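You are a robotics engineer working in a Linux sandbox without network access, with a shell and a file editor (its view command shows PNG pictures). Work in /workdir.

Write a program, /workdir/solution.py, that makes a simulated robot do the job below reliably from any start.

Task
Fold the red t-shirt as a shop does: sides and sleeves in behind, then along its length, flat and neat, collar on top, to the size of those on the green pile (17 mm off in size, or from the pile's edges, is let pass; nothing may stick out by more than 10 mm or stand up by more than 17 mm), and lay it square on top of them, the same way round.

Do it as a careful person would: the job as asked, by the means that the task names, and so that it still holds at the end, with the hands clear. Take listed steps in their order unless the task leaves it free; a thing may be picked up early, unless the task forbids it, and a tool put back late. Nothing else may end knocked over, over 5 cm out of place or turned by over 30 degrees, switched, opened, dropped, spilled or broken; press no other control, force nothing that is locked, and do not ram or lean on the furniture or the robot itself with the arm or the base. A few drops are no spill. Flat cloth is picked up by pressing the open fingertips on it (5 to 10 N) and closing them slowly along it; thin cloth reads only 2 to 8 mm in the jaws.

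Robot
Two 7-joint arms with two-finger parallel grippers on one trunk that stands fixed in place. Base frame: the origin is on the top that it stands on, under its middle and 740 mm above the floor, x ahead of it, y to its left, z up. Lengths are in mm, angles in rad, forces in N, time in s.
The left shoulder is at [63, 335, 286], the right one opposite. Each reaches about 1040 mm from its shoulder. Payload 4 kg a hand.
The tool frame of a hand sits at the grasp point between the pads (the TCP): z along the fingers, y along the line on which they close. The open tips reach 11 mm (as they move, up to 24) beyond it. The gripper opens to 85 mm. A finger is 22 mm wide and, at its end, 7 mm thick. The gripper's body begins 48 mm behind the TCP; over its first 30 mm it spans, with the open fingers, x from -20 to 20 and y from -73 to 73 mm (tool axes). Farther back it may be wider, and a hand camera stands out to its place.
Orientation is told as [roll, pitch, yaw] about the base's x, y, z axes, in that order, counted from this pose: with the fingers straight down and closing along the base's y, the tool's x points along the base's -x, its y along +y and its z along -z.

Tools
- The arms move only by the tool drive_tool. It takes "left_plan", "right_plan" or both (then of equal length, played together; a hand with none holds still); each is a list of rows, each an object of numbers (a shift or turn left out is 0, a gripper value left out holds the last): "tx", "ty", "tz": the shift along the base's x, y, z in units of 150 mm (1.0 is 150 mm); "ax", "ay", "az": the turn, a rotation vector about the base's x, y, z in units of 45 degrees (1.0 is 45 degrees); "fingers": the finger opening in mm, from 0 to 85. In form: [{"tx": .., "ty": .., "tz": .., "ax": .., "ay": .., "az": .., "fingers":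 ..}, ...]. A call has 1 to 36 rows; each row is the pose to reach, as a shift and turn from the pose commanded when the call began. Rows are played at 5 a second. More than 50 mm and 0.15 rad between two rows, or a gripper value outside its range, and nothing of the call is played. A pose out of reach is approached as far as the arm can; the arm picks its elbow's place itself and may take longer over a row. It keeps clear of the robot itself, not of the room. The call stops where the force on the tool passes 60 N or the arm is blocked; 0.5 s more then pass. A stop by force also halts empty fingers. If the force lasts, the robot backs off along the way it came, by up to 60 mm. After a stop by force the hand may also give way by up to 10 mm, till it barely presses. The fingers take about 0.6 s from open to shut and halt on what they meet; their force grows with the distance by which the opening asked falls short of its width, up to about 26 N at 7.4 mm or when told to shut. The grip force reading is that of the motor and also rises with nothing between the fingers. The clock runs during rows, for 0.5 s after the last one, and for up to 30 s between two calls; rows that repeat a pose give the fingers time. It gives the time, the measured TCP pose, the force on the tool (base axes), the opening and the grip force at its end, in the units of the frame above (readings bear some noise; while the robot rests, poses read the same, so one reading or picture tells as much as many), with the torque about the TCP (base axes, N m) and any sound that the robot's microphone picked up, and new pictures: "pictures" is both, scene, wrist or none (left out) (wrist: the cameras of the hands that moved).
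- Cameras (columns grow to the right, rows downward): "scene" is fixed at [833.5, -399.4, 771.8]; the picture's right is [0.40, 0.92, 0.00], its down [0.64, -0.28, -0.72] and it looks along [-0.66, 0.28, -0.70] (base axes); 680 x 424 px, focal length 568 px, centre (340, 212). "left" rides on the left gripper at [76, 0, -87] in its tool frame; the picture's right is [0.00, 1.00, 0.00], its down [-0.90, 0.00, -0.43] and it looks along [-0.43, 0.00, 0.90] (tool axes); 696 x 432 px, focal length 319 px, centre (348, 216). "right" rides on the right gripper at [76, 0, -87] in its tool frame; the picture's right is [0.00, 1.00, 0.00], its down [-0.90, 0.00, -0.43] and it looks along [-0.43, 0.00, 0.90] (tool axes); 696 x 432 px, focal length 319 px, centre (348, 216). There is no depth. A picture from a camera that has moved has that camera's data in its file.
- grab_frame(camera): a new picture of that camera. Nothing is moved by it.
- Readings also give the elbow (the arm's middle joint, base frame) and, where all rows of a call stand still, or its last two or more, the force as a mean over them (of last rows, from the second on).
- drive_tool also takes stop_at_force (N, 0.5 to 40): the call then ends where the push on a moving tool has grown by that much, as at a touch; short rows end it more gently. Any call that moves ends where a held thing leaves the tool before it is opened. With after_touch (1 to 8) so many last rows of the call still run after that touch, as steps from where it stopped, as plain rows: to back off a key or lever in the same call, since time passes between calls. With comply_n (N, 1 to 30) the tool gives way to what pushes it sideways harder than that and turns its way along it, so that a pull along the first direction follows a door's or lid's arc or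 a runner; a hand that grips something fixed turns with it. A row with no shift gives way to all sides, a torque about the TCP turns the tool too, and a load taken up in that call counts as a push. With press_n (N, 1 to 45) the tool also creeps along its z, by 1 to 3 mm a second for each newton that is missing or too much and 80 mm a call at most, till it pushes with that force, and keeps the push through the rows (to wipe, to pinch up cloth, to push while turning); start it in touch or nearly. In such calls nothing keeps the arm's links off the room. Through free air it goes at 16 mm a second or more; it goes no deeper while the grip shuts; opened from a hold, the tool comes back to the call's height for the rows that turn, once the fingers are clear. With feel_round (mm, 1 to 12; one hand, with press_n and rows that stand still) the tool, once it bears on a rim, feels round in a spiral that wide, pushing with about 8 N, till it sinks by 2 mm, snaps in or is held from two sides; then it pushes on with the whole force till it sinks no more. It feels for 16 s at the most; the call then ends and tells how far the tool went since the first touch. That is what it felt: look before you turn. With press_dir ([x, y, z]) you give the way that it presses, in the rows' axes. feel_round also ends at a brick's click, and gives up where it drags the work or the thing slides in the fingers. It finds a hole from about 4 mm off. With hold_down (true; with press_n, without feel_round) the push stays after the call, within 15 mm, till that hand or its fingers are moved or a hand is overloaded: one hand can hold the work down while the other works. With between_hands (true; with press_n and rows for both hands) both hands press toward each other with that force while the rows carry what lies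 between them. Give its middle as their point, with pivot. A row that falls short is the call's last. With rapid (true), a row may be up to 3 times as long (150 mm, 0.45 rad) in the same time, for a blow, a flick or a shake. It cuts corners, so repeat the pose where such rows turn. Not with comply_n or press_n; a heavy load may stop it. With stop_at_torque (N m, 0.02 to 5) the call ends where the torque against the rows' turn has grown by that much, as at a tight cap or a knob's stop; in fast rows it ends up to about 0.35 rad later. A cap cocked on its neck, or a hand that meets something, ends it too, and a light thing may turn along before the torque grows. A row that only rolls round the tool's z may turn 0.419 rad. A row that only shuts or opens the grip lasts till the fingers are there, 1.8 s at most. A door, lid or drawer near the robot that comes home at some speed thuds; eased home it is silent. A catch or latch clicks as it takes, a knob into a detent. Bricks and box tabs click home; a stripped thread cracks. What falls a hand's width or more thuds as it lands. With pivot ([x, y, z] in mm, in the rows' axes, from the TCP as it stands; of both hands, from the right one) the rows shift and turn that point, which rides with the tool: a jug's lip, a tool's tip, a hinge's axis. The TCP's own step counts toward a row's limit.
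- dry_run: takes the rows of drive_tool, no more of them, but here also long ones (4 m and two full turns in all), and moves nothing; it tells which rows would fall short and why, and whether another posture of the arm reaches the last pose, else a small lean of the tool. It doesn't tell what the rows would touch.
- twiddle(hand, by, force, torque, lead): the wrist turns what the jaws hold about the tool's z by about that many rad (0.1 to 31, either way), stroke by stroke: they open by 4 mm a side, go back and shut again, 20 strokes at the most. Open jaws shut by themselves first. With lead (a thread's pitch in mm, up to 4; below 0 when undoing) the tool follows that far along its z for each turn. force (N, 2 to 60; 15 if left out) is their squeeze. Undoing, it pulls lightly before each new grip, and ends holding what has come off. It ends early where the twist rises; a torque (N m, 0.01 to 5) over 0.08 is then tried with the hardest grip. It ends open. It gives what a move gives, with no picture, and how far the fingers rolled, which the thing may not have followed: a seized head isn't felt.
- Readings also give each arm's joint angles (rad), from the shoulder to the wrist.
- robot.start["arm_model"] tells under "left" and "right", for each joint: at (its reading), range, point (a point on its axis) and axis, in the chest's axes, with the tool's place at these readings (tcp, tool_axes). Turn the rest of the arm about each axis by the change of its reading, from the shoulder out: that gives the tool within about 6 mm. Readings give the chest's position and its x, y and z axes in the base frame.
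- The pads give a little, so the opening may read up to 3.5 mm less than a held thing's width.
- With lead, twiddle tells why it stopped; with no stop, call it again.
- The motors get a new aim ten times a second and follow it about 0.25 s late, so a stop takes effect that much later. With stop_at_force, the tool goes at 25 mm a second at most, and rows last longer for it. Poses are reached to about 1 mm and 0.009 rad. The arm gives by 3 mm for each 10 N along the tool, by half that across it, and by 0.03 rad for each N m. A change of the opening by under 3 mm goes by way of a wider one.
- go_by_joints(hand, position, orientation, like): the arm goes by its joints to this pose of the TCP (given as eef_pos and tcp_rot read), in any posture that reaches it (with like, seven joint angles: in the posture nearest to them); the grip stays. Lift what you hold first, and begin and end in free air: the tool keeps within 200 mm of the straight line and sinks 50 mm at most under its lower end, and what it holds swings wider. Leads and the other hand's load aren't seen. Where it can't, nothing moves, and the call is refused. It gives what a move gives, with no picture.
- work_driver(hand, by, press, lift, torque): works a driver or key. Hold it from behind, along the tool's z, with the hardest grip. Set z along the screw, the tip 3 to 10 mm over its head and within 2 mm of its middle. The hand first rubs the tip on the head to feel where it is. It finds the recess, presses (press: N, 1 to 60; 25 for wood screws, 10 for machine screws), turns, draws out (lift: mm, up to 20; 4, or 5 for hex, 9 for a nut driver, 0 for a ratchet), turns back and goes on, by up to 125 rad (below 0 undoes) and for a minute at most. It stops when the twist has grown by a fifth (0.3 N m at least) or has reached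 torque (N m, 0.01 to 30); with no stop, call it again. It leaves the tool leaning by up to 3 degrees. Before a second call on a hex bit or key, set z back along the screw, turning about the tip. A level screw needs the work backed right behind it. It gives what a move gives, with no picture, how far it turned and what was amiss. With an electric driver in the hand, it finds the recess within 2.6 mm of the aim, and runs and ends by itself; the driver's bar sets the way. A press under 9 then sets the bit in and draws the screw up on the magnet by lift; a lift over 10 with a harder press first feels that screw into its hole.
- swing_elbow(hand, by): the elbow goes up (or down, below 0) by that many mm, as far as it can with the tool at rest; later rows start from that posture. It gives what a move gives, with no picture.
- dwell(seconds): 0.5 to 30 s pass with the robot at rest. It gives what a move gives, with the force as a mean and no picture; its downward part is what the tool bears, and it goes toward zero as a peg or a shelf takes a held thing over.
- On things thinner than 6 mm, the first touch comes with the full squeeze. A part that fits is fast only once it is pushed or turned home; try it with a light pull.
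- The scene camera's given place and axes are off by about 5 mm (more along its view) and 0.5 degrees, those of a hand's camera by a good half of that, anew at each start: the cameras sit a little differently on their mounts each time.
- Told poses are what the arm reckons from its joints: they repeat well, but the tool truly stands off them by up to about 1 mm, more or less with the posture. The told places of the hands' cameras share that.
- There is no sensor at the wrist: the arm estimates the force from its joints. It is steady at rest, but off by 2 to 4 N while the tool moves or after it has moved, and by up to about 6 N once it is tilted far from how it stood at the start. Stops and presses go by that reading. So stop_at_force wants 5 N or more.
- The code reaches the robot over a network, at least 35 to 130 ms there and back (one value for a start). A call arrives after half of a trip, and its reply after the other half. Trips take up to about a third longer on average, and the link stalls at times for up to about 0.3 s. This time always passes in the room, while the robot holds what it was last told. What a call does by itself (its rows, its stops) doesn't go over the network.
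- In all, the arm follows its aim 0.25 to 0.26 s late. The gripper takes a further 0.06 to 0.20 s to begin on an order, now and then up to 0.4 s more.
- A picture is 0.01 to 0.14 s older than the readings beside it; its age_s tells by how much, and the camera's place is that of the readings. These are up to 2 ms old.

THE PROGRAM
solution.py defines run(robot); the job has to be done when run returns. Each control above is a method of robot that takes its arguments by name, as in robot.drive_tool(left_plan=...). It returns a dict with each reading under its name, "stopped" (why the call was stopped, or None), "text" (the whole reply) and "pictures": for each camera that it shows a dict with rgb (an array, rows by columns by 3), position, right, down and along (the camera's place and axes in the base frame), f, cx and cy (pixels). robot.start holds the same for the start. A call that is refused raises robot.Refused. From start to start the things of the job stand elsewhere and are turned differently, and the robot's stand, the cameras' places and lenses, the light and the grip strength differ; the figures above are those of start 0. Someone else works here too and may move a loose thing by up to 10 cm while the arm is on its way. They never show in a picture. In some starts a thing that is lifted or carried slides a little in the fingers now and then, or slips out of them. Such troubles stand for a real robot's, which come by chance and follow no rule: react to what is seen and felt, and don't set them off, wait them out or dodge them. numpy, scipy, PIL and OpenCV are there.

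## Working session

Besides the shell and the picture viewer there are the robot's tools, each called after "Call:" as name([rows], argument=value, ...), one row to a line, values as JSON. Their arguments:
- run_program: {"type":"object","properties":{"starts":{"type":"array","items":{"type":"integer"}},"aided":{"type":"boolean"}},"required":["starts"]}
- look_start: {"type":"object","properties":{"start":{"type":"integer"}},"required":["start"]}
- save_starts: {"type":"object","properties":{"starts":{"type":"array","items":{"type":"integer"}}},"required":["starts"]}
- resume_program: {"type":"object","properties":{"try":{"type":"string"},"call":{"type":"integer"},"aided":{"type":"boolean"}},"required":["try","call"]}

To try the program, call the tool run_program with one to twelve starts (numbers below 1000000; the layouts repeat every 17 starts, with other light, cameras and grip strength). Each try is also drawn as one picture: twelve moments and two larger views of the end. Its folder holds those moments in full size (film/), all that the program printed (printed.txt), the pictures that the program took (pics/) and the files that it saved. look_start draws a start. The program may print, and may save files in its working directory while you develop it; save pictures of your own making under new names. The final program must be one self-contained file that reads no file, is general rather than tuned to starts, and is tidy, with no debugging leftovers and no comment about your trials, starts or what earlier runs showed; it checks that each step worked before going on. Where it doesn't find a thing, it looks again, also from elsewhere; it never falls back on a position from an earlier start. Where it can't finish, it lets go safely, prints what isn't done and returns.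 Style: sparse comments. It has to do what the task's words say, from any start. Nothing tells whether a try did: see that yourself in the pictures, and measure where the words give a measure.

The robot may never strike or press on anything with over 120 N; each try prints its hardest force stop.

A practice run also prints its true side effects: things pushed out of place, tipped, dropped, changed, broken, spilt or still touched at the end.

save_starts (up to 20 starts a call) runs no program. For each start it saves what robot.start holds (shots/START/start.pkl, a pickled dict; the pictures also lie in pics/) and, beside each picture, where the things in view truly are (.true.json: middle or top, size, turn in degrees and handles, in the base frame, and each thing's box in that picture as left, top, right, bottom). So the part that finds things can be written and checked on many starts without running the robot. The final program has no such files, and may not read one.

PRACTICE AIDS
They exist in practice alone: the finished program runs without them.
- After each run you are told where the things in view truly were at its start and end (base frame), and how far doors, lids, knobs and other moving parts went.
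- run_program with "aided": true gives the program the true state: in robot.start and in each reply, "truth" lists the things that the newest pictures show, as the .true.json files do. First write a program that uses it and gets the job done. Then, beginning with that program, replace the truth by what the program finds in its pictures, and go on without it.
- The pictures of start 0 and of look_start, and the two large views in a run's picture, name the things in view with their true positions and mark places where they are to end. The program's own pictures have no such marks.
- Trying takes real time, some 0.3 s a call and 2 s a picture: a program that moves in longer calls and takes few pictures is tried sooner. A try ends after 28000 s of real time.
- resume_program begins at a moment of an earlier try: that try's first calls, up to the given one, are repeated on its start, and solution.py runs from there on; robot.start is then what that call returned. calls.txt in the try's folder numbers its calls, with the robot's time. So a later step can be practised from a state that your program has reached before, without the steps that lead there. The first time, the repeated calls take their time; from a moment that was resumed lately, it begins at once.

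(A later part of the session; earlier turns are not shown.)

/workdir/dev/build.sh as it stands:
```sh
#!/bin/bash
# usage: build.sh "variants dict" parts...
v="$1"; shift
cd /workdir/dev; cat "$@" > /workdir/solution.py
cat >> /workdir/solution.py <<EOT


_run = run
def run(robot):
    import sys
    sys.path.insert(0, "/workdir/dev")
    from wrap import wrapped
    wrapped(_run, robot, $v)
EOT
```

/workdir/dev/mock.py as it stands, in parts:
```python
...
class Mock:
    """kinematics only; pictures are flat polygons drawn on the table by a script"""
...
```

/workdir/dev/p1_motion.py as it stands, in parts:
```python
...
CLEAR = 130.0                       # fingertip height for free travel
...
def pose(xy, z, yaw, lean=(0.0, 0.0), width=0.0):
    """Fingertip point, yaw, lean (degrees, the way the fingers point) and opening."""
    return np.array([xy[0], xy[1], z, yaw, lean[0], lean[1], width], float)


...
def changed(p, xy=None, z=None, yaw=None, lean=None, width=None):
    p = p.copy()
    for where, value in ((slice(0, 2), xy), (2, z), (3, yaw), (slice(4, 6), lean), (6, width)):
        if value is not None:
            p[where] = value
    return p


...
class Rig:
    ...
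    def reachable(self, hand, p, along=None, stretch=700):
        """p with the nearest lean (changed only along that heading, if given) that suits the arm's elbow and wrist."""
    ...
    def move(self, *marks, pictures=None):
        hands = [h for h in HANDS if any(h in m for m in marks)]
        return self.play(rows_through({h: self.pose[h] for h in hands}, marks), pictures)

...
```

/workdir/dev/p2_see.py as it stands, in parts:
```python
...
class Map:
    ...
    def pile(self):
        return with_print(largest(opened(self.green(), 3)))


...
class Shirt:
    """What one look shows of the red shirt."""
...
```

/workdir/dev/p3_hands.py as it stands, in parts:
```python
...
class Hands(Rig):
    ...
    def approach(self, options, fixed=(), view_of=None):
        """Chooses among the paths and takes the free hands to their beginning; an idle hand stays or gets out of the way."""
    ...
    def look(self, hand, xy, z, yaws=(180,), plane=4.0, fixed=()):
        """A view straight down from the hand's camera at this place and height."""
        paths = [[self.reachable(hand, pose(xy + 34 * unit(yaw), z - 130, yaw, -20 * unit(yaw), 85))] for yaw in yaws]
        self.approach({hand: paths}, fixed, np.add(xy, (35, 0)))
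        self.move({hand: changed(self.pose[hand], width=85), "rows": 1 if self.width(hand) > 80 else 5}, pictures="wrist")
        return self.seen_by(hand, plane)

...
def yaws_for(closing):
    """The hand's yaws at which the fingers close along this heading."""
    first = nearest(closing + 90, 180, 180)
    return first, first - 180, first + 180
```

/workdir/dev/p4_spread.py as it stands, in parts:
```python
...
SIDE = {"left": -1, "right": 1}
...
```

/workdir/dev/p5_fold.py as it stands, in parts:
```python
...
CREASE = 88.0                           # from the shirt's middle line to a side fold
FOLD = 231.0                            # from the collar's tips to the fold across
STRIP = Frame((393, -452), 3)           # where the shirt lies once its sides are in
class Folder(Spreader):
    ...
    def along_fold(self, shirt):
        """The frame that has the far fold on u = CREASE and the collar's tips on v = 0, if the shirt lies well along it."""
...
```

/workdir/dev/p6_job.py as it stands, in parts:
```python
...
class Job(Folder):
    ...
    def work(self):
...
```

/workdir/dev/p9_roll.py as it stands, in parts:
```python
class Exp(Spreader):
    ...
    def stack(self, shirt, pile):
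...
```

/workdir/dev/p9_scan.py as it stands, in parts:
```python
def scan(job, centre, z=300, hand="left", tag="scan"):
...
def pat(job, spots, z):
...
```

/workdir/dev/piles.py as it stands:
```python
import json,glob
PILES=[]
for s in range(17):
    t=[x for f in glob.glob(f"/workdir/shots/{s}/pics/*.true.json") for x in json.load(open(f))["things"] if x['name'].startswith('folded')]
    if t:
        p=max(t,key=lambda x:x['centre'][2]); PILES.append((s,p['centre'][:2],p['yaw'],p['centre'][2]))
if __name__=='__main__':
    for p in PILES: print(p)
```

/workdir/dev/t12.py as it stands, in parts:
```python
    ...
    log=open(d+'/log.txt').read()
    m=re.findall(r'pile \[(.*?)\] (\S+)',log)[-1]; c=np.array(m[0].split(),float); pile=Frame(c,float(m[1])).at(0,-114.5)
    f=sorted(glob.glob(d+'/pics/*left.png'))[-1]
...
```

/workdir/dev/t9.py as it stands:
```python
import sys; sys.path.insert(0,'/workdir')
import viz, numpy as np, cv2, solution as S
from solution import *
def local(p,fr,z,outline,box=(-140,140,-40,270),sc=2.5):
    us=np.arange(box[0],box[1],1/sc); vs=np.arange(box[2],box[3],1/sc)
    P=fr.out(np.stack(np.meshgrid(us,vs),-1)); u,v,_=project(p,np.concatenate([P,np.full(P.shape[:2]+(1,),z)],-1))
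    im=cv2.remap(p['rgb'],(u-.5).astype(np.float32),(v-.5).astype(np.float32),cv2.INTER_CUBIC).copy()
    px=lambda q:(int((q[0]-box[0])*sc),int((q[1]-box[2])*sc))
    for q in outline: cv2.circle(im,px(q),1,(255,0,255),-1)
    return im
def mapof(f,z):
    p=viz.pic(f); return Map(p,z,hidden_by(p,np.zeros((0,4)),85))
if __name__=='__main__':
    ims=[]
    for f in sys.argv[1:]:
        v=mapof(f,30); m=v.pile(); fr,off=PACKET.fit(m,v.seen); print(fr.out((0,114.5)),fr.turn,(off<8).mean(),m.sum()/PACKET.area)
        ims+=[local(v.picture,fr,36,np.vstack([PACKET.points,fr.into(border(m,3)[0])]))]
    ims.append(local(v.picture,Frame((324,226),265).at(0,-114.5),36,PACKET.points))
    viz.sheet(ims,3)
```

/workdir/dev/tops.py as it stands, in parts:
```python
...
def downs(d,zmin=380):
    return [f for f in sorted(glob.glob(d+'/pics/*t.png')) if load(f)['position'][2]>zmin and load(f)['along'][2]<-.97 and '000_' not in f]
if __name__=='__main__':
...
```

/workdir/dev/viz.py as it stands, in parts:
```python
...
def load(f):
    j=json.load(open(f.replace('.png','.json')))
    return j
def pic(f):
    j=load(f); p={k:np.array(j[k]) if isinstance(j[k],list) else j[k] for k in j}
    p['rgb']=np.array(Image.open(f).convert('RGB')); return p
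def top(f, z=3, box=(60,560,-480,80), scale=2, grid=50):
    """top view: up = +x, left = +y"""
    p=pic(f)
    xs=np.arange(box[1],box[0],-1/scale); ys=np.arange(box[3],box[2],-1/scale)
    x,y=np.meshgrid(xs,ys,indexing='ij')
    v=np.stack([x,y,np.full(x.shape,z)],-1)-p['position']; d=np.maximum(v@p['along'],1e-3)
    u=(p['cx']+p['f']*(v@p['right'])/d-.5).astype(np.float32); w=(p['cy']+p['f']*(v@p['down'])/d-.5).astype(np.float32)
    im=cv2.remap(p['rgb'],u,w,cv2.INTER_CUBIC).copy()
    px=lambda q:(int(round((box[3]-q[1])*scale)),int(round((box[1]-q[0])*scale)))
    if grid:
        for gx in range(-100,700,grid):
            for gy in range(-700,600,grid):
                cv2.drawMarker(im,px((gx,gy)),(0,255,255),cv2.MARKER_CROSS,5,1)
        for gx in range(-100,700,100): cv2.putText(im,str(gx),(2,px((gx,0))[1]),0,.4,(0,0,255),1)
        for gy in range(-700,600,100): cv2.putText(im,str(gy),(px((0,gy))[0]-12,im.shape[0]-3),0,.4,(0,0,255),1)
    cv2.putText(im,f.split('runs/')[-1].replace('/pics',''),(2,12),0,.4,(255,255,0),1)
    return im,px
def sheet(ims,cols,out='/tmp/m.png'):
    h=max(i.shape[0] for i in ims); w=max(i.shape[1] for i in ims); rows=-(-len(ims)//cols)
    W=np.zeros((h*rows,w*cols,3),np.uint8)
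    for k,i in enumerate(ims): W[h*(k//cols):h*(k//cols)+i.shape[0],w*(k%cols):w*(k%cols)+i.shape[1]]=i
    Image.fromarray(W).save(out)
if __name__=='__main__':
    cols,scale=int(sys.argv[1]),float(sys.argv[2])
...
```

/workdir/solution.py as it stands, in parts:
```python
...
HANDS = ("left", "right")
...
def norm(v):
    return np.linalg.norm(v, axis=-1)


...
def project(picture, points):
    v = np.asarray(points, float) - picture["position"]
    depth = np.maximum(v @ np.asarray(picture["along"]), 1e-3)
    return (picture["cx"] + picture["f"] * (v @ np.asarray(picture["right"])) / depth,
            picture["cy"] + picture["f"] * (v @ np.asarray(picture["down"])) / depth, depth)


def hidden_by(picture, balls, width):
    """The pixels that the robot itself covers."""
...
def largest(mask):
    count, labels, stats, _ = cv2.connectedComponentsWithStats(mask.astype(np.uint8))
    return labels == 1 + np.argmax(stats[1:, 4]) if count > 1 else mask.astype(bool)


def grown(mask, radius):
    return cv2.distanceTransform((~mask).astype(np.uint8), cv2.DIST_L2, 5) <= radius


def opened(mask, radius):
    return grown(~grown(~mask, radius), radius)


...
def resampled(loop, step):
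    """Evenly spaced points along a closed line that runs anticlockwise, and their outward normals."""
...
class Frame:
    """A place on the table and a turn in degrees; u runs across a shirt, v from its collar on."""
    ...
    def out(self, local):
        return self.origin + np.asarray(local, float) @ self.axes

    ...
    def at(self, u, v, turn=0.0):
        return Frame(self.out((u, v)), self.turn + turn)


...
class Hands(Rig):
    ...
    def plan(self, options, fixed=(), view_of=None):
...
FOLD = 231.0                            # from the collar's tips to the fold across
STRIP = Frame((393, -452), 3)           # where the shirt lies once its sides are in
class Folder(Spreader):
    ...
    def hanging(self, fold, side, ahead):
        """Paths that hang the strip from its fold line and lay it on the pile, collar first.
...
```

Call:
resume_program(try="022_start6", call=62, aided=true)

```text
start 6: the program ran to its end; ended at 388 s after 50 calls; force stops 0; side effects: none; picture: runs/023_start6/film.png
truly, at the start (base frame, mm): red t-shirt middle [349.0, -46.0, 26.0], its own corners (two of the hem, then the upper outer ends) [[330.0, -45.0, 1.0], [380.0, -90.0, 1.0], [412.0, -117.0, 5.0], [264.0, 4.0, 1.0]], the middle of its top edge [384.0, -155.0, 1.0], 24% lying open; folded t-shirt middle [375.0, 181.0, 31.0], turned 66.0 degrees; folded t-shirt middle [366.0, 176.0, 10.0], turned 63.0 degrees; battery cover middle [197.0, -550.0, 16.0], turned 180.0 degrees
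truly, at the end (base frame, mm): red t-shirt middle [379.0, 177.0, 54.0], its own corners (two of the hem, then the upper outer ends) [[282.0, 128.0, 47.0], [331.0, 265.0, 48.0], [304.0, 185.0, 53.0], [323.0, 201.0, 47.0]], the middle of its top edge [276.0, 231.0, 44.0], 30% lying open; folded t-shirt middle [375.0, 181.0, 31.0], turned 66.0 degrees; folded t-shirt middle [366.0, 176.0, 10.0], turned 63.0 degrees; battery cover middle [197.0, -550.0, 16.0], turned 180.0 degrees
```

```bash
cd /workdir/runs; sed -n '/== scan/,$p' 023_start6/log.txt | cut -c1-170 | sed 's/T \[\[.*top/top/' | grep -v "^approach"; grep packet 023_start6/log.txt; ls 023_start6/pics | grep png | tr '\n' ' '
```

```text
== scan
#24 drive t332.8 r144 | l [432, 223, 193] F[0, 1, 2] w85.1/0 pics:left
#25 drive t334.0 r146 | l [377, 162, 193] F[-1, 2, 1] w85.1/0 pics:left
#26 drive t335.2 r147 | l [337, 203, 192] F[1, 1, 1] w85.1/0 pics:left
#27 drive t336.5 r148 | l [398, 263, 192] F[-1, -1, 2] w85.1/0 pics:left
#28 drive t337.5 r148 | l [378, 223, 253] F[1, 2, 0] w85.1/0
#29 go_by t343.7 r151 | l [351, 242, 154] F[1, 2, 1] w85.1/0
#30 drive t347.1 r161 | l [351, 241, 75] F[-1, 1, 11] w22.4/0
      top 86.0 open 0.3 {}
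#31 drive t348.7 r167 | l [351, 242, 155] F[-1, 1, 1] w22.4/0 pics:left
      top 86.0 open 0.3 {}
#32 go_by t350.4 r168 | l [314, 159, 154] F[2, 1, 3] w22.4/0
#33 drive t353.2 r175 | l [315, 159, 74] F[0, 1, 7] w22.4/0
      top 83.0 open 0.3 {}
#34 drive t354.8 r181 | l [314, 160, 154] F[0, 0, 2] w22.4/0 pics:left
      top 84.0 open 0.3 {}
#35 go_by t356.1 r181 | l [356, 191, 154] F[0, -1, 1] w22.4/0
#36 drive t358.9 r190 | l [356, 190, 74] F[-1, 0, 6] w22.4/1
      top 85.0 open 0.3 {}
#37 drive t360.4 r196 | l [355, 191, 154] F[1, 0, 0] w22.4/0 pics:left
      top 84.0 open 0.3 {}
#38 go_by t361.6 r196 | l [392, 223, 154] F[0, 0, 2] w22.4/0
#39 drive t364.5 r204 | l [393, 223, 74] F[-1, 1, 7] w22.4/0
      top 84.0 open 0.3 {}
#40 drive t366.1 r209 | l [392, 223, 154] F[0, 0, -2] w22.4/0 pics:left
      top 84.0 open 0.3 {}
#41 go_by t367.6 r210 | l [355, 140, 154] F[0, 0, 0] w22.4/0
#42 drive t370.5 r218 | l [356, 141, 75] F[1, 2, 8] w22.4/1
      top 77.0 open 0.3 {}
#43 drive t372.1 r224 | l [356, 141, 154] F[0, 2, 1] w22.4/0 pics:left
      top 78.0 open 0.3 {}
#44 go_by t379.2 r227 | l [378, 223, 252] F[-1, 1, 1] w22.4/0
#45 drive t382.0 r229 | l [378, 223, 252] F[0, 1, 1] w85.1/0 pics:left
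== scan
#46 drive t383.4 r230 | l [432, 223, 192] F[0, 1, 1] w85.1/0 pics:left
#47 drive t384.6 r231 | l [377, 163, 193] F[1, 2, 1] w85.1/0 pics:left
#48 drive t385.8 r232 | l [337, 203, 192] F[1, 2, 2] w85.1/0 pics:left
#49 drive t387.0 r234 | l [398, 263, 192] F[-1, -1, 2] w85.1/0 pics:left
#50 drive t388.0 r234 | l [377, 223, 252] F[0, 2, 1] w85.1/0
packet edges [-11.2  -3.6  16.9  -2. ] size [216.  237.9] turn -3.9 worst 29.9 green 0
089_right.png 091_left.png 095_left.png 097_right.png 099_left.png 104_left.png 104_right.png 108_left.png 108_right.png 115_left.png 117_left.png 118_left.png 119_left.png 120_left.png 121_left.png 126_left.png 129_left.png 132_left.png 136_left.png 139_left.png 141_left.png 142_left.png 143_left.png 145_left.png 146_left.png 
```

```bash
cd /workdir/dev; cat > hmap.py <<'E'
import sys,glob,re; sys.path.insert(0,'/workdir')
import viz, numpy as np, cv2, solution as S
from solution import *
np.set_printoptions(precision=0,suppress=True,linewidth=200)
def sweep(files,fr,zs,box=(-130,130,-30,260),win=4.5):
    ps=[viz.pic(f) for f in files]
    P=fr.out(np.stack(np.meshgrid(np.arange(box[0],box[1],.8),np.arange(box[2],box[3],.8)),-1))
    gs=[]
    for p in ps:
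        g=np.log(p['rgb'].astype('f').sum(2)+20); d=cv2.GaussianBlur(g,(0,0),.8)-cv2.GaussianBlur(g,(0,0),4)
        d=d/np.sqrt(cv2.GaussianBlur(d*d,(0,0),5)+1e-5)
        hid=hidden_by(p,np.zeros((0,4)),85); gs.append((d*(1-hid),(1-hid).astype('f')))
    sc=[]
    for z in zs:
        A=[];W=[]
        for p,(g,ok) in zip(ps,gs):
            u,v,_=project(p,np.concatenate([P,np.full(P.shape[:2]+(1,),z)],-1)); u=(u-.5).astype('f'); v=(v-.5).astype('f')
            A.append(cv2.remap(g,u,v,cv2.INTER_LINEAR)); W.append(cv2.remap(ok,u,v,cv2.INTER_LINEAR))
        A=np.array(A);W=np.array(W)
        num=A.sum(0)**2-(A*A).sum(0); den=W.sum(0)**2-(W*W).sum(0)
        sc.append(cv2.GaussianBlur(num,(0,0),win/.8)/(cv2.GaussianBlur(den,(0,0),win/.8)+.1))
    sc=np.array(sc); H=zs[sc.argmax(0)]; conf=sc.max(0)
    H=cv2.medianBlur(H.astype('f'),5)
    red=np.ones(H.shape,bool); cols=[]
    for p in ps:
        u,v,_=project(p,np.concatenate([P,H[...,None]],-1)); u=(u-.5).astype('f'); v=(v-.5).astype('f')
        c=cv2.remap(p['rgb'],u,v,cv2.INTER_LINEAR).astype('f'); hid=cv2.remap(1-hidden_by(p,np.zeros((0,4)),85),u,v,cv2.INTER_NEAREST)==0
        red&=hid|(c[...,0]>1.5*c[...,1])&(c[...,1]-c[...,2]<.25*(c[...,0]-c[...,2])); cols.append(c)
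    return H,conf,np.median(cols,0),red
def scans(d):
    log=open(d+'/log.txt').read(); fs=sorted(glob.glob(d+'/pics/*t.png'))
    fs=[(f,viz.load(f)['position']) for f in fs]; out=[]
    for k in range(len(fs)-3):
        p=np.array([x[1] for x in fs[k:k+4]])
        if np.abs(np.diff(p[:,:2],axis=0)-np.diff([(55, 0), (0, -60), (-40, -20), (20, 40)],axis=0)).max()<25 and np.ptp(p[:,2])<20: out.append([x[0] for x in fs[k:k+4]])
    return log,out
if __name__=='__main__':
    ims=[]
    for d in sys.argv[2:]:
        log,ss=scans(d)
        m=re.findall(r'pile \[(.*?)\] (\S+)',log)[-1]; pile=Frame(np.array(m[0].split(),float),float(m[1])).at(0,-114.5)
        for s in ss:
            H,conf,rgb,red=sweep(s,pile,np.arange(36,95,1.))
            m=largest(opened(red,3)); pts=np.argwhere(m)[:,::-1]; m=cv2.fillPoly(np.zeros(m.shape,np.uint8),[cv2.convexHull(pts.astype(np.int32))],1)>0
            inner=~grown(~m,8); h=H[inner]; e=pts*.8+(-130,-30)
            print(d[-11:],'z pct 10/50/90/99.5',np.percentile(h,(10,50,90,99.5)),'conf %.2f'%np.median(conf[inner]),'u',e[:,0].min().round(),e[:,0].max().round(),'v',e[:,1].min().round(),e[:,1].max().round())
            col=cv2.applyColorMap(np.clip((H-48)*255/40,0,255).astype(np.uint8),cv2.COLORMAP_JET)[...,::-1]*m[...,None]
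            pair=[np.clip(rgb*1.2,0,255).astype(np.uint8),col.astype(np.uint8)]
            for im in pair:
                im=im[:,::-1].copy(); cv2.rectangle(im,(int(35.5/.8),int(30/.8)),(int(224.5/.8),int(259/.8)),(0,255,0),1); cv2.putText(im,d[-11:],(2,12),0,.4,(255,255,0),1)
                ims.append(cv2.resize(im,None,fx=.75,fy=.75,interpolation=cv2.INTER_AREA))
    viz.sheet(ims,int(sys.argv[1]))
E
time python hmap.py 4 ../runs/023_start6
```

```text
/023_start6 z pct 10/50/90/99.5 [58. 72. 81. 88.] conf 0.43 u -110.0 108.0 v -7.0 221.0
/023_start6 z pct 10/50/90/99.5 [53. 67. 75. 80.] conf 0.45 u -106.0 108.0 v -11.0 222.0
real	0m6.586s
user	0m5.480s
sys	0m0.699s
```

View /tmp/m.png

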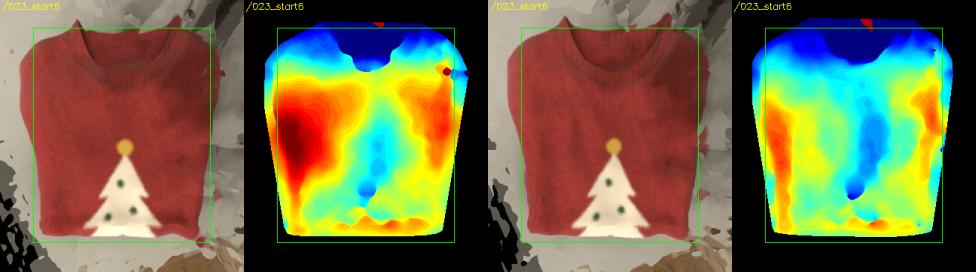

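```bash
cd /workdir/dev; cat >> p9_scan.py <<'E'


def crease(job, frame, vs, u=79, z=1, width=25):
    opts = {h: [[job.reachable(h, pose(frame.out((s * u, v)), zz, yaw, -s * 8 * frame.axes[0], width)) for v, zz in [(vs[0], CLEAR)] + [(v, z) for v in vs]]
                for yaw in yaws_for(frame.turn + 90)] for h, s in SIDE.items()}
    paths = job.approach(opts)
    marks = [{h: p[0] for h, p in paths.items()}]
    for k in range(1, len(vs) + 1):
        marks += [{h: changed(p[k], z=zz) for h, p in paths.items()} for zz in (36, 36, 10, z, z, 36)]
    job.move(*marks[:-1])
    job.move(marks[-1], {h: changed(p[-1], z=CLEAR) for h, p in paths.items()})


def run(robot):
    job = Job(robot)
    var = job.var = robot.var
    job.steps = list(job.var.get("steps", []))
    if var.get("crease"):
        shirt = Shirt(job.look("right", (324, -225), 510, plane=7))
        frame = job.along_fold(shirt)
        print("pile", frame.out((0, 114.5)), frame.turn)
        scan(job, frame.out((0, 114)), 260, "right")
        crease(job, frame, var["crease"], z=var.get("cz", 1))
        scan(job, frame.out((0, 114)), 260, "right")
    done = job.work()
    print("== end", done, job.steps)
    if done:
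        scan(job, job.pile.out((0, 114)))
        if job.var.get("pat"):
            pat(job, job.var["pat"], job.var.get("patz", 48))
            scan(job, job.pile.out((0, 114)))
E
python - <<'E'
s=open('/workdir/dev/hmap.py').read()
s=s.replace("""        m=re.findall(r'pile \\[(.*?)\\] (\\S+)',log)[-1]; pile=Frame(np.array(m[0].split(),float),float(m[1])).at(0,-114.5)
        for s in ss:
            H,conf,rgb,red=sweep(s,pile,np.arange(36,95,1.))""","""        for s,part in zip(ss,np.cumsum([len(x)+7 for x in log.split('== scan')])):
            m=re.findall(r'pile \\[(.*?)\\] (\\S+)',log[:part])[-1]; pile=Frame(np.array(m[0].split(),float),float(m[1])).at(0,-114.5)
            z0=42 if pile.origin[1]>-50 else 0
            H,conf,rgb,red=sweep(s,pile,z0+np.arange(-4,53,1.)); H=H-z0""").replace("(H-48)*255/40","(H-5)*255/40")
open('/workdir/dev/hmap.py','w').write(s)
E
./build.sh "{'all':dict(steps=['near side'],n=2,crease=[60,120,180,240,300,360,400],pat=[(-75,60),(75,60),(-75,100),(75,100),(-75,140),(75,140),(-70,190),(70,190)])}" $(cat parts) p9_scan.py
```

```text
(no output)
```

Call:
resume_program(try="022_start6", call=62, aided=true)

```text
start 6: the program ran to its end; ended at 466 s after 81 calls; force stops 0; side effects: none; picture: runs/024_start6/film.png
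truly, at the start (base frame, mm): red t-shirt middle [349.0, -46.0, 26.0], its own corners (two of the hem, then the upper outer ends) [[330.0, -45.0, 1.0], [380.0, -90.0, 1.0], [412.0, -117.0, 5.0], [264.0, 4.0, 1.0]], the middle of its top edge [384.0, -155.0, 1.0], 24% lying open; folded t-shirt middle [375.0, 181.0, 31.0], turned 66.0 degrees; folded t-shirt middle [366.0, 176.0, 10.0], turned 63.0 degrees; battery cover middle [197.0, -550.0, 16.0], turned 180.0 degrees
truly, at the end (base frame, mm): red t-shirt middle [383.0, 180.0, 54.0], its own corners (two of the hem, then the upper outer ends) [[307.0, 158.0, 49.0], [352.0, 271.0, 48.0], [308.0, 184.0, 57.0], [342.0, 213.0, 49.0]], the middle of its top edge [274.0, 235.0, 43.0], 31% lying open; folded t-shirt middle [366.0, 176.0, 10.0], turned 63.0 degrees; battery cover middle [197.0, -550.0, 16.0], turned 180.0 degrees
```

```bash
cd /workdir/runs; cat 024_start6/log.txt | cut -c1-170 | sed 's/T \[\[.*top/top/;s/open.*//' | grep -E "top|==|packet|widths|Err|w2[0-9]\." | tr '\n' ';' | sed 's/  */ /g' | cut -c1-3000; cd ../dev; python hmap.py 4 ../runs/024_start6
```

```text
== scan; top 27.0 ;#12 drive t283.3 r35 | l [301, -156, 60] F[2, 1, 1] w25.1/0 | r [465, -148, 60] F[-2, -1, -2] w24.8/0; top 23.0 ;#13 drive t286.3 r42 | l [295, -56, 28] F[-1, 2, 9] w25.1/0 | r [460, -47, 26] F[-1, 0, 4] w24.8/0; top 23.0 ;#14 drive t287.5 r45 | l [295, -56, 154] F[-1, 0, 0] w25.1/0 | r [460, -48, 154] F[0, 0, -1] w24.8/0; top 23.0 ;#15 go_by t291.4 r47 | r [392, -296, 213] F[1, 0, 0] w24.8/0;#16 go_by t296.5 r49 | l [520, 191, 324] F[-1, -1, 1] w25.1/0;== scan;#23 go_by t310.0 r58 | l [289, 236, 278] F[0, 1, 1] w25.1/0;== do stack;widths [[179.6 179.3 179.1 177.3 178. 179.6 180.4 182.4 183.6 183.9 184.7 185.3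 185.3]]; top 25.0 ; top 317.0 ; top 314.0 ; top 79.0 ; top 78.0 ;packet edges [-17. -5.9 -1.2 -0.2] size [204.9 234.9] turn -0.6 worst 19.1 green 0;== end True ['near side', 'stack', 'check'];== scan;#52 drive t403.2 r195 | l [359, 271, 74] F[0, 0, 8] w21.4/0; top 77.0 ;#53 drive t404.8 r201 | l [358, 271, 155] F[1, 2, -1] w21.4/0 pics:left; top 77.0 ;#54 go_by t407.1 r202 | l [297, 134, 154] F[2, 1, 0] w21.4/0;#55 drive t409.9 r209 | l [298, 134, 74] F[0, 1, 6] w21.4/1; top 78.0 ;#56 drive t411.5 r215 | l [297, 134, 155] F[-1, -1, 1] w21.4/0 pics:left; top 77.0 ;#57 go_by t413.6 r216 | l [396, 255, 154] F[-1, 0, 0] w21.4/0;#58 drive t416.4 r224 | l [396, 254, 74] F[0, 2, 9] w21.4/0; top 76.0 ;#59 drive t418.0 r230 | l [394, 255, 155] F[0, 1, 0] w21.4/0 pics:left; top 77.0 ;#60 go_by t420.2 r231 | l [333, 118, 154] F[1, 2, 2] w21.4/0;#61 drive t423.0 r239 | l [334, 118, 74] F[1, 0, 8] w22.1/0; top 78.0 ;#62 drive t424.7 r244 | l [334, 118, 154] F[0, 0, 0] w21.4/0 pics:left; top 77.0 ;#63 go_by t426.8 r245 | l [432, 239, 154] F[-1, 0, 0] w21.4/0;#64 drive t429.6 r254 | l [432, 238, 74] F[-1, 2, 7] w21.4/0; top 76.0 ;#65 drive t431.2 r260 | l [431, 238, 155] F[0, 2, 0] w21.4/0 pics:left; top 75.0 ;#66 go_by t433.1 r261 | l [370, 102, 154] F[2, 2, 1] w21.4/0;#67 drive t435.9 r270 | l [370, 102, 74] F[-1, 0, 7] w21.4/0; top 75.0 ;#68 drive t437.5 r276 | l [370, 102, 154] F[-1, 0, -1] w21.4/0 pics:left; top 75.0 ;#69 go_by t439.4 r277 | l [475, 213, 154] F[-2, 0, 1] w21.4/0;#70 drive t442.2 r286 | l [476, 213, 74] F[-1, 0, 6] w21.4/1; top 73.0 ;#71 drive t444.0 r292 | l [476, 214, 154] F[0, 2, 0] w21.4/0 pics:left; top 73.0 ;#72 go_by t445.8 r293 | l [418, 85, 154] F[-2, 1, 1] w21.4/0;#73 drive t448.6 r302 | l [418, 86, 74] F[-1, 1, 6] w21.4/0; top 72.0 ;#74 drive t450.4 r310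 | l [418, 86, 154] F[1, 0, 0] w21.4/0 pics:left; top 73.0 ;#75 go_by t457.6 r313 | l [377, 223, 253] F[-1, 0, 0] w21.4/0;== scan;
/024_start6 z pct 10/50/90/99.5 [ 9. 19. 25. 30.] conf 0.63 u -92.0 88.0 v -5.0 260.0
/024_start6 z pct 10/50/90/99.5 [ 8. 16. 21. 26.] conf 0.63 u -94.0 91.0 v -4.0 260.0
/024_start6 z pct 10/50/90/99.5 [12. 30. 36. 38.] conf 0.42 u -112.0 92.0 v -12.0 224.0
/024_start6 z pct 10/50/90/99.5 [10. 25. 31. 35.] conf 0.43 u -112.0 95.0 v -15.0 226.0
```

View /tmp/m.png

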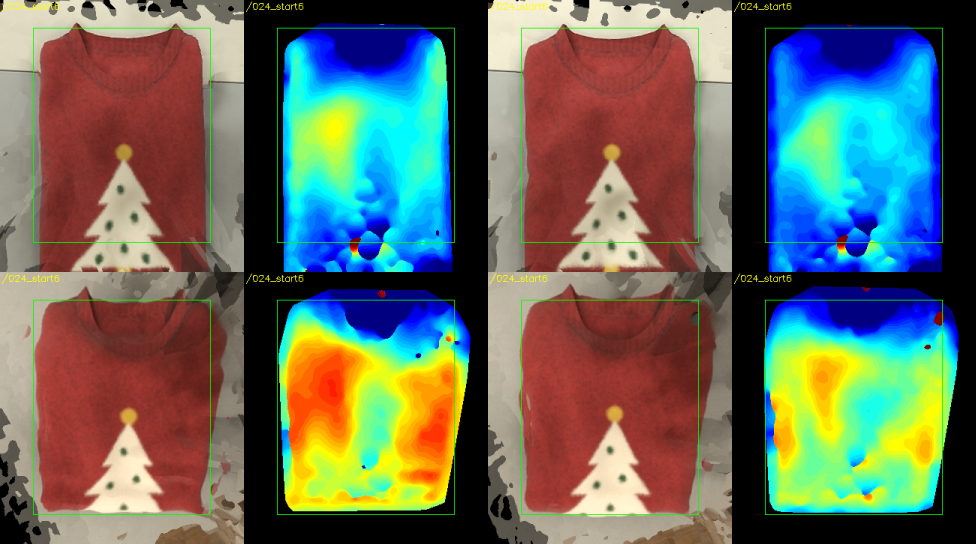

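```bash
cd /workdir/dev; cat > t13.py <<'E'
import sys,glob; sys.path.insert(0,'/workdir')
import viz, numpy as np, cv2
from solution import *
from t9 import local
ims=[]
for d,c,yaw in (('022_start3',(326,131),91),('022_start7',(268,183),74),('022_start6',(375,181),66)):
    f=[f for f in sorted(glob.glob('../runs/'+d+'/pics/*left.png')) if '000_' not in f and abs(viz.load(f)['position'][2]-385)<8 and norm(np.array(viz.load(f)['position'][:2])-c)<15][0]
    p=viz.pic(f); p['rgb']=np.clip(p['rgb']*1.6,0,255).astype(np.uint8)
    box=resampled(np.array([(-94.5,0),(94.5,0),(94.5,229),(-94.5,229)]),5)[0]
    ims.append(local(p,Frame(c,yaw+180).at(0,-114.5),32,box,box=(-120,120,-25,255),sc=1.8))
viz.sheet(ims,3)
E
python t13.py
```

```text
(no output)
```

View /tmp/m.png

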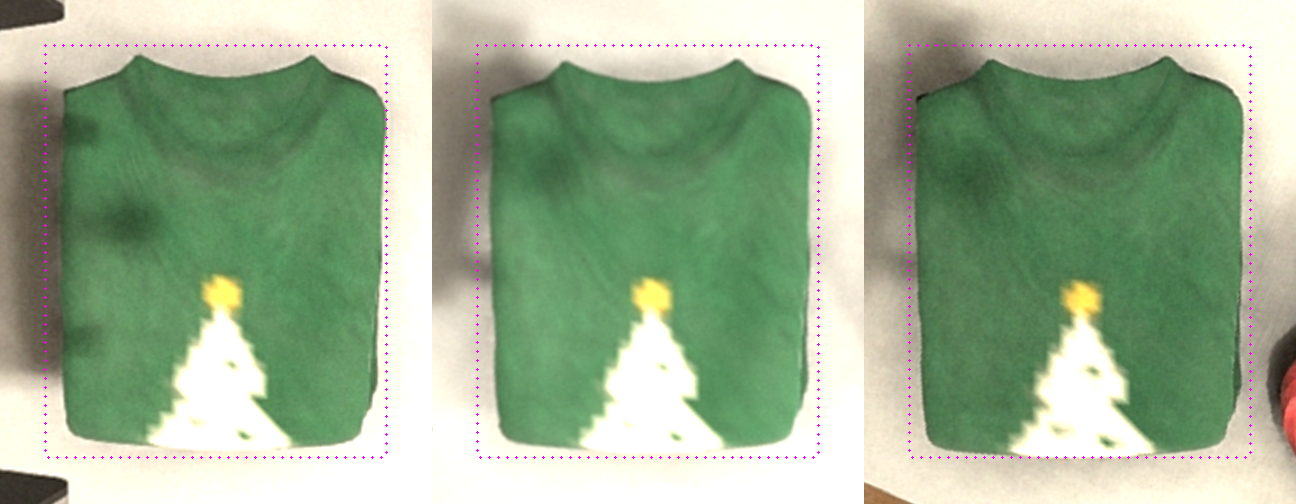

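```bash
cd /workdir/dev; cat > t14.py <<'E'
from mock import *
import solution as S, diag
from solution import *
from piles import PILES
np.set_printoptions(precision=0,suppress=True,linewidth=200)
g=S.Job(Mock(9))
print(g.arm['left'].limit*57.3)
import sys
for u,ap in eval(sys.argv[1]):
    g.var=dict(u=u,apart=ap); out=[]
    for s,c,yaw,_ in PILES[::2]:
        g.pile=Frame(c,yaw+180).at(0,-114.5); best=(-1e9,)
        for side in (0,8,16,24,32):
            for ahead in (20,28):
                o=g.hanging(STRIP.at(0,FOLD), side, ahead); cl,p,_=g.plan(o)
                if cl>best[0]: best=(cl,side,ahead,[int(p[h][1][3]) for h in HANDS] if p else None)
                if cl>5: break
            if best[0]>5: break
        out.append('%d:%.0f/%d/%d%s'%(yaw,*best))
    print(u,ap,' '.join(out))
E
timeout 550 python t14.py "[(36,14),(36,18),(36,22),(28,26)]"
```

```text
[[-175.  175.]
 [-126.  126.]
 [-175.  175.]
 [   2.  145.]
 [-175.  175.]
 [-117.  117.]
 [-175.  175.]]
36 14 65:-22/32/28[183, 183] 91:-20/32/28[183, 183] 66:-21/32/28[183, 183] 104:-20/16/28[183, 183] 110:-20/16/20[183, 183] 90:-20/32/28[183, 183] 121:-20/8/20[183, 183] 85:-21/32/28[183, 183]
36 18 65:-4/32/28[183, 183] 91:-3/24/28[183, 183] 66:-4/32/28[183, 183] 104:-2/24/20[183, 183] 110:-3/16/20[183, 183] 90:-3/32/20[183, 183] 121:-5/16/20[183, 183] 85:-4/16/20[183, 183]
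36 22 65:9/8/28[183, 183] 91:13/0/20[183, 183] 66:12/0/20[183, 183] 104:11/8/28[183, 183] 110:5/16/20[183, 183] 90:11/8/28[183, 183] 121:7/24/20[183, 183] 85:12/16/20[183, 183]
28 26 65:11/8/28[183, 183] 91:12/0/20[183, 183] 66:13/0/20[183, 183] 104:6/16/28[183, 183] 110:6/16/28[183, 183] 90:10/8/28[183, 183] 121:3/24/20[183, 183] 85:12/16/20[183, 183]
```

```bash
cd /workdir/dev; sed -i 's/^FOLD = 231.0 /FOLD = 226.0 /' p5_fold.py; ./build.sh "{'all':dict(steps=['near side'],n=2),'r25':dict(u=36,apart=22),'r26':dict(u=28,apart=26),'r27':dict(u=36,apart=22,crease=[45,77,109,141,173,205,280,340,400],cz=-2)}" $(cat parts) p9_scan.py
```

```text
(no output)
```

Call:
resume_program(try="022_start6", call=62, aided=true)

```text
start 6: the program ran to its end; ended at 340 s after 25 calls; force stops 0; side effects: none; picture: runs/025_start6/film.png
truly, at the start (base frame, mm): red t-shirt middle [349.0, -46.0, 26.0], its own corners (two of the hem, then the upper outer ends) [[330.0, -45.0, 1.0], [380.0, -90.0, 1.0], [412.0, -117.0, 5.0], [264.0, 4.0, 1.0]], the middle of its top edge [384.0, -155.0, 1.0], 24% lying open; folded t-shirt middle [375.0, 181.0, 31.0], turned 66.0 degrees; folded t-shirt middle [366.0, 176.0, 10.0], turned 63.0 degrees; battery cover middle [197.0, -550.0, 16.0], turned 180.0 degrees
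truly, at the end (base frame, mm): red t-shirt middle [216.0, 223.0, 31.0], its own corners (two of the hem, then the upper outer ends) [[282.0, 172.0, 43.0], [325.0, 291.0, 45.0], [251.0, 191.0, 29.0], [261.0, 199.0, 45.0]], the middle of its top edge [256.0, 240.0, 4.0], 22% lying open; folded t-shirt middle [375.0, 181.0, 31.0], turned 66.0 degrees; folded t-shirt middle [366.0, 176.0, 10.0], turned 63.0 degrees
```

Call:
resume_program(try="022_start6", call=62, aided=true)

```text
start 6: the program ran to its end; ended at 339 s after 28 calls; force stops 0; side effects: none; picture: runs/026_start6/film.png
truly, at the start (base frame, mm): red t-shirt middle [349.0, -46.0, 26.0], its own corners (two of the hem, then the upper outer ends) [[330.0, -45.0, 1.0], [380.0, -90.0, 1.0], [412.0, -117.0, 5.0], [264.0, 4.0, 1.0]], the middle of its top edge [384.0, -155.0, 1.0], 24% lying open; folded t-shirt middle [375.0, 181.0, 31.0], turned 66.0 degrees; folded t-shirt middle [366.0, 176.0, 10.0], turned 63.0 degrees; battery cover middle [197.0, -550.0, 16.0], turned 180.0 degrees
truly, at the end (base frame, mm): red t-shirt middle [383.0, 178.0, 59.0], its own corners (two of the hem, then the upper outer ends) [[305.0, 191.0, 47.0], [325.0, 237.0, 55.0], [306.0, 177.0, 66.0], [326.0, 217.0, 57.0]], the middle of its top edge [285.0, 227.0, 43.0], 27% lying open; folded t-shirt middle [375.0, 181.0, 31.0], turned 66.0 degrees; folded t-shirt middle [366.0, 176.0, 10.0], turned 63.0 degrees; battery cover middle [197.0, -550.0, 16.0], turned 180.0 degrees
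```

Call:
resume_program(try="022_start6", call=62, aided=true)

```text
start 6: the program ran to its end; ended at 402 s after 48 calls; force stops 0; side effects: none; picture: runs/027_start6/film.png
truly, at the start (base frame, mm): red t-shirt middle [349.0, -46.0, 26.0], its own corners (two of the hem, then the upper outer ends) [[330.0, -45.0, 1.0], [380.0, -90.0, 1.0], [412.0, -117.0, 5.0], [264.0, 4.0, 1.0]], the middle of its top edge [384.0, -155.0, 1.0], 24% lying open; folded t-shirt middle [375.0, 181.0, 31.0], turned 66.0 degrees; folded t-shirt middle [366.0, 176.0, 10.0], turned 63.0 degrees; battery cover middle [197.0, -550.0, 16.0], turned 180.0 degrees
truly, at the end (base frame, mm): red t-shirt middle [234.0, 228.0, 34.0], its own corners (two of the hem, then the upper outer ends) [[285.0, 174.0, 43.0], [335.0, 303.0, 14.0], [246.0, 228.0, 11.0], [277.0, 222.0, 43.0]], the middle of its top edge [260.0, 266.0, 2.0], 23% lying open; folded t-shirt middle [375.0, 181.0, 31.0], turned 66.0 degrees; folded t-shirt middle [366.0, 176.0, 10.0], turned 63.0 degrees
```

```bash
cd /workdir/runs; for d in 025 026 027; do sed -n '/do stack/,/== end/p' ${d}_start6/log.txt | grep -E "w[0-9]\.|packet|trouble|STOP" | cut -c1-150 | sed -n '1p;$p';  grep " T " ${d}_start6/log.txt | tail -1| cut -c1-130; done; cd ../dev; python hmap.py 6 ../runs/02[567]_start6
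```

```text
#14 drive t300.1 r118 | l [341, -228, 30] F[1, -1, 6] w6.9/16 | r [432, -221, 29] F[0, 0, 7] w6.3/17
== end False ['near side', 'stack', 'trouble', 'ends', 'trouble']
      T [[282, 172, 43], [325, 291, 45], [251, 191, 29], [261, 199, 45]] neck [256.0, 240.0, 4.0] top 80.0 open 0.22 {}
#14 drive t296.4 r74 | l [346, -230, 30] F[0, 2, 6] w4.0/37 | r [424, -225, 30] F[0, -1, 9] w4.3/37
packet edges [-11.4   3.    1.2  -3.5] size [201.2 222. ] turn -1.2 worst 14.3 green 0
      T [[305, 191, 47], [325, 237, 55], [306, 177, 66], [326, 217, 57]] neck [285.0, 227.0, 43.0] top 80.0 open 0.27 {}
#36 drive t359.0 r197 | l [342, -232, 30] F[1, 0, 5] w5.6/26 | r [432, -223, 30] F[-1, 1, 8] w6.3/22
== end False ['near side', 'stack', 'trouble', 'ends', 'trouble']
      T [[285, 174, 43], [335, 303, 14], [246, 228, 11], [277, 222, 43]] neck [260.0, 266.0, 2.0] top 92.0 open 0.23 {}
/026_start6 z pct 10/50/90/99.5 [17. 32. 39. 41.] conf 0.41 u -107.0 96.0 v -4.0 221.0
/027_start6 z pct 10/50/90/99.5 [ 9. 18. 25. 30.] conf 0.62 u -92.0 88.0 v -4.0 260.0
/027_start6 z pct 10/50/90/99.5 [ 7. 15. 20. 26.] conf 0.64 u -94.0 94.0 v -5.0 260.0
```

View /tmp/m.png

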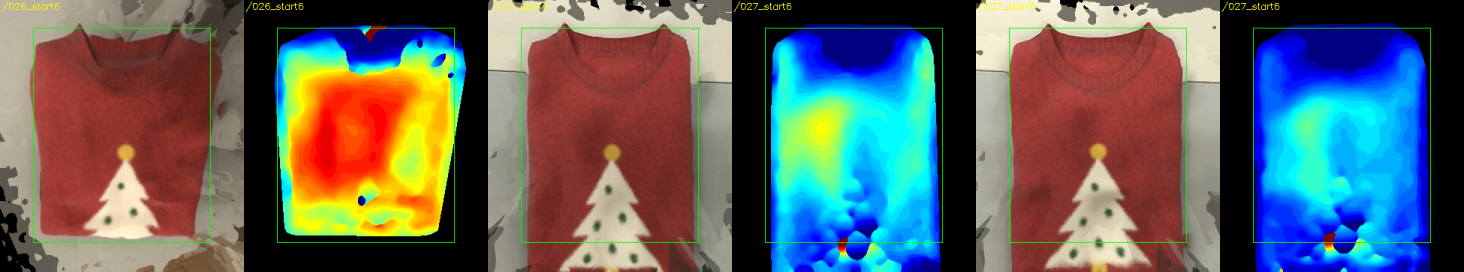

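```bash
cd /workdir/runs; for d in 025 027; do sed -n '/do stack/,/do ends/p' ${d}_start6/log.txt | grep -vE "^ +T|^approach|go_by" | cut -c1-330; done
```

```text
== do stack
edge [ 398.7 -451.7] 3.1 bent 1.7 aside -6.1 length 442 neck 1.00 [441.9 440.4 437.2 438.8 440.4]
widths [[173.7 177.4 177.6 176.  175.8 177.1 178.  178.6 179.7 180.6 180.9 181.9 182.7]]
#9 drive t270.6 r17 | l [377, 222, 278] F[-1, 0, 2] w85.1/0 pics:left
pile [377.6 180.2] 245.77412182094764 1.0 0.9910355747604108
choices [11.9]
#13 drive t291.2 r31 | l [341, -228, 80] F[0, 0, 1] w43.9/0 | r [431, -223, 80] F[0, -1, 0] w44.6/0 pics:right,left
drift {'left': array([2., 2.]), 'right': array([-3.,  1.])}
#14 drive t300.1 r118 | l [341, -228, 30] F[1, -1, 6] w6.9/16 | r [432, -221, 29] F[0, 0, 7] w6.3/17
#15 drive t305.0 r161 | l [330, 87, 320] F[-1, -1, -1] w5.9/14 | r [365, 4, 317] F[-1, -1, 0] w5.0/38
#16 drive t307.3 r184 | l [298, 248, 319] F[0, 1, 1] w5.0/37 | r [267, 167, 317] F[-1, 0, -2] w5.0/37 pics:right,left STOPPED stopped in row 9 (left hand): the arm was blocked (upper arm on something outside); the commanded pose is now the measured one !! the left upper arm leant on something, up to 43 N
== trouble a move fell short: stopped in row 9 (left hand): the arm was blocked (upper arm on something outside); the commanded pose is now the measured one
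#17 drive t308.4 r192 | l [297, 248, 304] F[-2, 2, 2] w5.0/38 | r [268, 166, 297] F[-1, 0, -5] w5.0/38 STOPPED stopped in row 2 (left hand): the arm was blocked (upper arm on something outside); the commanded pose is now the measured one !! the left upper arm leant on something, up to 63 N
a move fell short: stopped in row 2 (left hand): the arm was blocked (upper arm on something outside); the commanded pose is now the measured one
#18 drive t311.6 r208 | l [314, 257, 350] F[0, 3, 1] w85.1/0 | r [276, 147, 344] F[-1, -2, -1] w85.1/0 !! the left upper arm leant on something, up to 28 N
#21 drive t323.4 r219 | r [233, -201, 532] F[0, 0, -3] w85.1/0 pics:right
== do ends
== do stack
edge [ 402.9 -451.8] 3.7 bent 2.2 aside -5.5 length 432 neck 1.00 [431.2 429.8 427.9 430.7 432.2]
widths [[182.6 181.2 179.  177.  177.1 179.5 180.1 182.6 183.6 184.2 183.9 185.4 185.2]]
#31 drive t333.9 r146 | l [378, 223, 278] F[0, 4, 2] w85.1/0 pics:left
pile [377.9 180.3] 245.76417572253786 1.0 0.9904629424945631
choices [11.8]
#35 drive t354.5 r166 | l [341, -229, 80] F[1, -1, 0] w44.9/0 | r [431, -224, 80] F[-1, 0, -1] w44.6/0 pics:right,left
drift {'left': array([2., 2.]), 'right': array([-3., -3.])}
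#36 drive t359.0 r197 | l [342, -232, 30] F[1, 0, 5] w5.6/26 | r [432, -223, 30] F[-1, 1, 8] w6.3/22
#37 drive t363.9 r245 | l [330, 87, 320] F[1, -1, 3] w5.3/25 | r [365, 5, 318] F[-1, 0, -2] w5.0/38
#38 drive t366.2 r267 | l [298, 246, 320] F[1, 2, -1] w5.3/24 | r [270, 164, 317] F[-2, -2, -1] w5.0/38 pics:right,left STOPPED stopped in row 9 (left hand): the arm was blocked (upper arm on something outside); the commanded pose is now the measured one !! the left upper arm leant on something, up to 42 N
== trouble a move fell short: stopped in row 9 (left hand): the arm was blocked (upper arm on something outside); the commanded pose is now the measured one
#39 drive t367.2 r279 | l [298, 246, 304] F[0, 2, -1] w5.3/24 | r [271, 164, 298] F[-1, -1, -2] w5.0/38 STOPPED stopped in row 2 (left hand): the arm was blocked (upper arm on something outside); the commanded pose is now the measured one !! the left upper arm leant on something, up to 65 N
a move fell short: stopped in row 2 (left hand): the arm was blocked (upper arm on something outside); the commanded pose is now the measured one
#40 drive t370.4 r295 | l [313, 255, 350] F[1, 2, -1] w85.1/0 | r [278, 145, 344] F[-1, 0, -2] w85.1/0 !! the left upper arm leant on something, up to 45 N
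#43 drive t382.1 r306 | r [233, -201, 532] F[-2, 1, -1] w85.1/0 pics:right
== do ends
```

```bash
cd /workdir/runs; tail -12 025_start6/calls.txt | cut -c1-250; sed -n '/do stack/,/do ends/p' 025_start6/log.txt | grep ^approach; ls 025_start6/pics | tr '\n' ' '; cat 025_start6/pics/108_left.json | head -40 | tr -d ' \n'; cat 025_start6/printed.txt | head; ls 025_start6/film
```

```text
76 300.1 s drive_tool
77 305.0 s drive_tool
78 307.3 s drive_tool
79 308.4 s drive_tool
80 311.6 s drive_tool
81 317.5 s go_by_joints
82 322.6 s go_by_joints
83 323.4 s drive_tool
84 328.7 s go_by_joints
85 335.4 s go_by_joints
86 336.6 s drive_tool
87 339.6 s drive_tool
approach clear 44 {'left': array([ 1.2,  0.2,  1.4,  2. , -0.5,  1.3,  2. ])}
approach clear 12 {'left': array([ 1.3,  0.8, -0. ,  1.2,  0.4,  1.1, -1.5]), 'right': array([-0.1,  0.7, -0.5,  1.6,  0.2,  1.3, -0.4])}
approach clear 61 {'right': array([ 1.1, -0.3,  0. ,  1.5,  0.3,  1.8, -0.9]), 'left': array([ 0.3,  0.4,  0. ,  1.3, -0. ,  1.5,  0.2])}
090_right.json 090_right.png 092_left.json 092_left.png 096_left.json 096_left.png 098_right.json 098_right.png 100_left.json 100_left.png 105_left.json 105_left.png 105_right.json 105_right.png 109_left.json 109_left.png 109_right.json 109_right.png 115_right.json 115_right.png 118_right.json 118_right.png 00_249s.png
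01_266s.png
02_266s.png
03_287s.png
04_287s.png
05_305s.png
06_305s.png
07_323s.png
08_323s.png
09_340s.png
10_340s.png
11_340s.pngcat: 025_start6/pics/108_left.json: No such file or directory
```

```bash
cd /workdir/dev; cat kin.py | head -70
```

```text
import numpy as np, pickle
from scipy.spatial.transform import Rotation as Rot
from base import rot, R0

def axang(a, t):
    K = np.array([[0, -a[2], a[1]], [a[2], 0, -a[0]], [-a[1], a[0], 0]])
    return np.eye(3) + np.sin(t) * K + (1 - np.cos(t)) * K @ K

class Arm:
    def __init__(self, start, h):
        m = start["arm_model"][h]
        c = np.array(start["chest position"])
        self.at = np.array(m["at"]); self.lim = np.array(m["range"])
        self.pt = np.array(m["point"]) + c
        self.ax = np.array(m["axis"]); self.ax /= np.linalg.norm(self.ax, axis=1)[:, None]
        self.tcp = np.array(m["tcp"]) + c
        self.R = np.array(m["tool_axes"]).T
    def fk(self, q):
        R = np.eye(3); t = np.zeros(3); P = []; A = []
        for i in range(7):
            P.append(R @ self.pt[i] + t); A.append(R @ self.ax[i])
            Q = axang(self.ax[i], q[i] - self.at[i])
            t = R @ (self.pt[i] - Q @ self.pt[i]) + t
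            R = R @ Q
        return R @ self.tcp + t, R @ self.R, np.array(P), np.array(A)
    def ik(self, p, R, q, it=60):
        q = np.array(q, float)
        for k in range(it):
            x, Q, P, A = self.fk(q)
            e = np.r_[(p - x) / 300, Rot.from_matrix(R @ Q.T).as_rotvec()]
            if np.abs(e).max() < 1e-3: break
            J = np.vstack([np.cross(A, x - P).T / 300, A.T])
            free = np.ones(7)
            for _ in range(3):
                Jf = J * free
                d = Jf.T @ np.linalg.solve(Jf @ Jf.T + 1e-3 * np.eye(6), e)
                hit = ((q + d < self.lim[:, 0] + .045) & (d < 0)) | ((q + d > self.lim[:, 1] - .045) & (d > 0))
                if not hit.any(): break
                free[hit] = 0
            q = np.clip(q + d * min(1, .3 / max(1e-9, np.abs(d).max())), self.lim[:, 0] + .04, self.lim[:, 1] - .04)
        return q, np.linalg.norm(e[:3]) * 300, np.linalg.norm(e[3:])
if __name__ == "__main__":
    s = pickle.load(open("/workdir/shots/7/start.pkl", "rb"))
    a = Arm(s, "right")
    np.set_printoptions(precision=2, suppress=True, linewidth=200)
    for q in ([1.192, 0.133, 0.059, 2.325, -0.009, 0.691, -1.649],[0.894, 0.101, 0.284, 1.138, -0.03, 1.908, -1.145]):
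        x,R,P,A=a.fk(q); print(x, Rot.from_matrix(R@R0.T).as_euler('xyz')); print(P)
    q=np.array(s["right_joint angles"]); x0,Ra,_,_=a.fk(q)
    v=Rot.from_matrix(rot(150)@Ra.T).as_rotvec()
    for i in range(1,20):
        q,e,f=a.ik(x0+(np.array([165,-100,150])-x0)*i/19,Rot.from_rotvec(v*i/19).as_matrix()@Ra,q)
    print(q,e,f)
```

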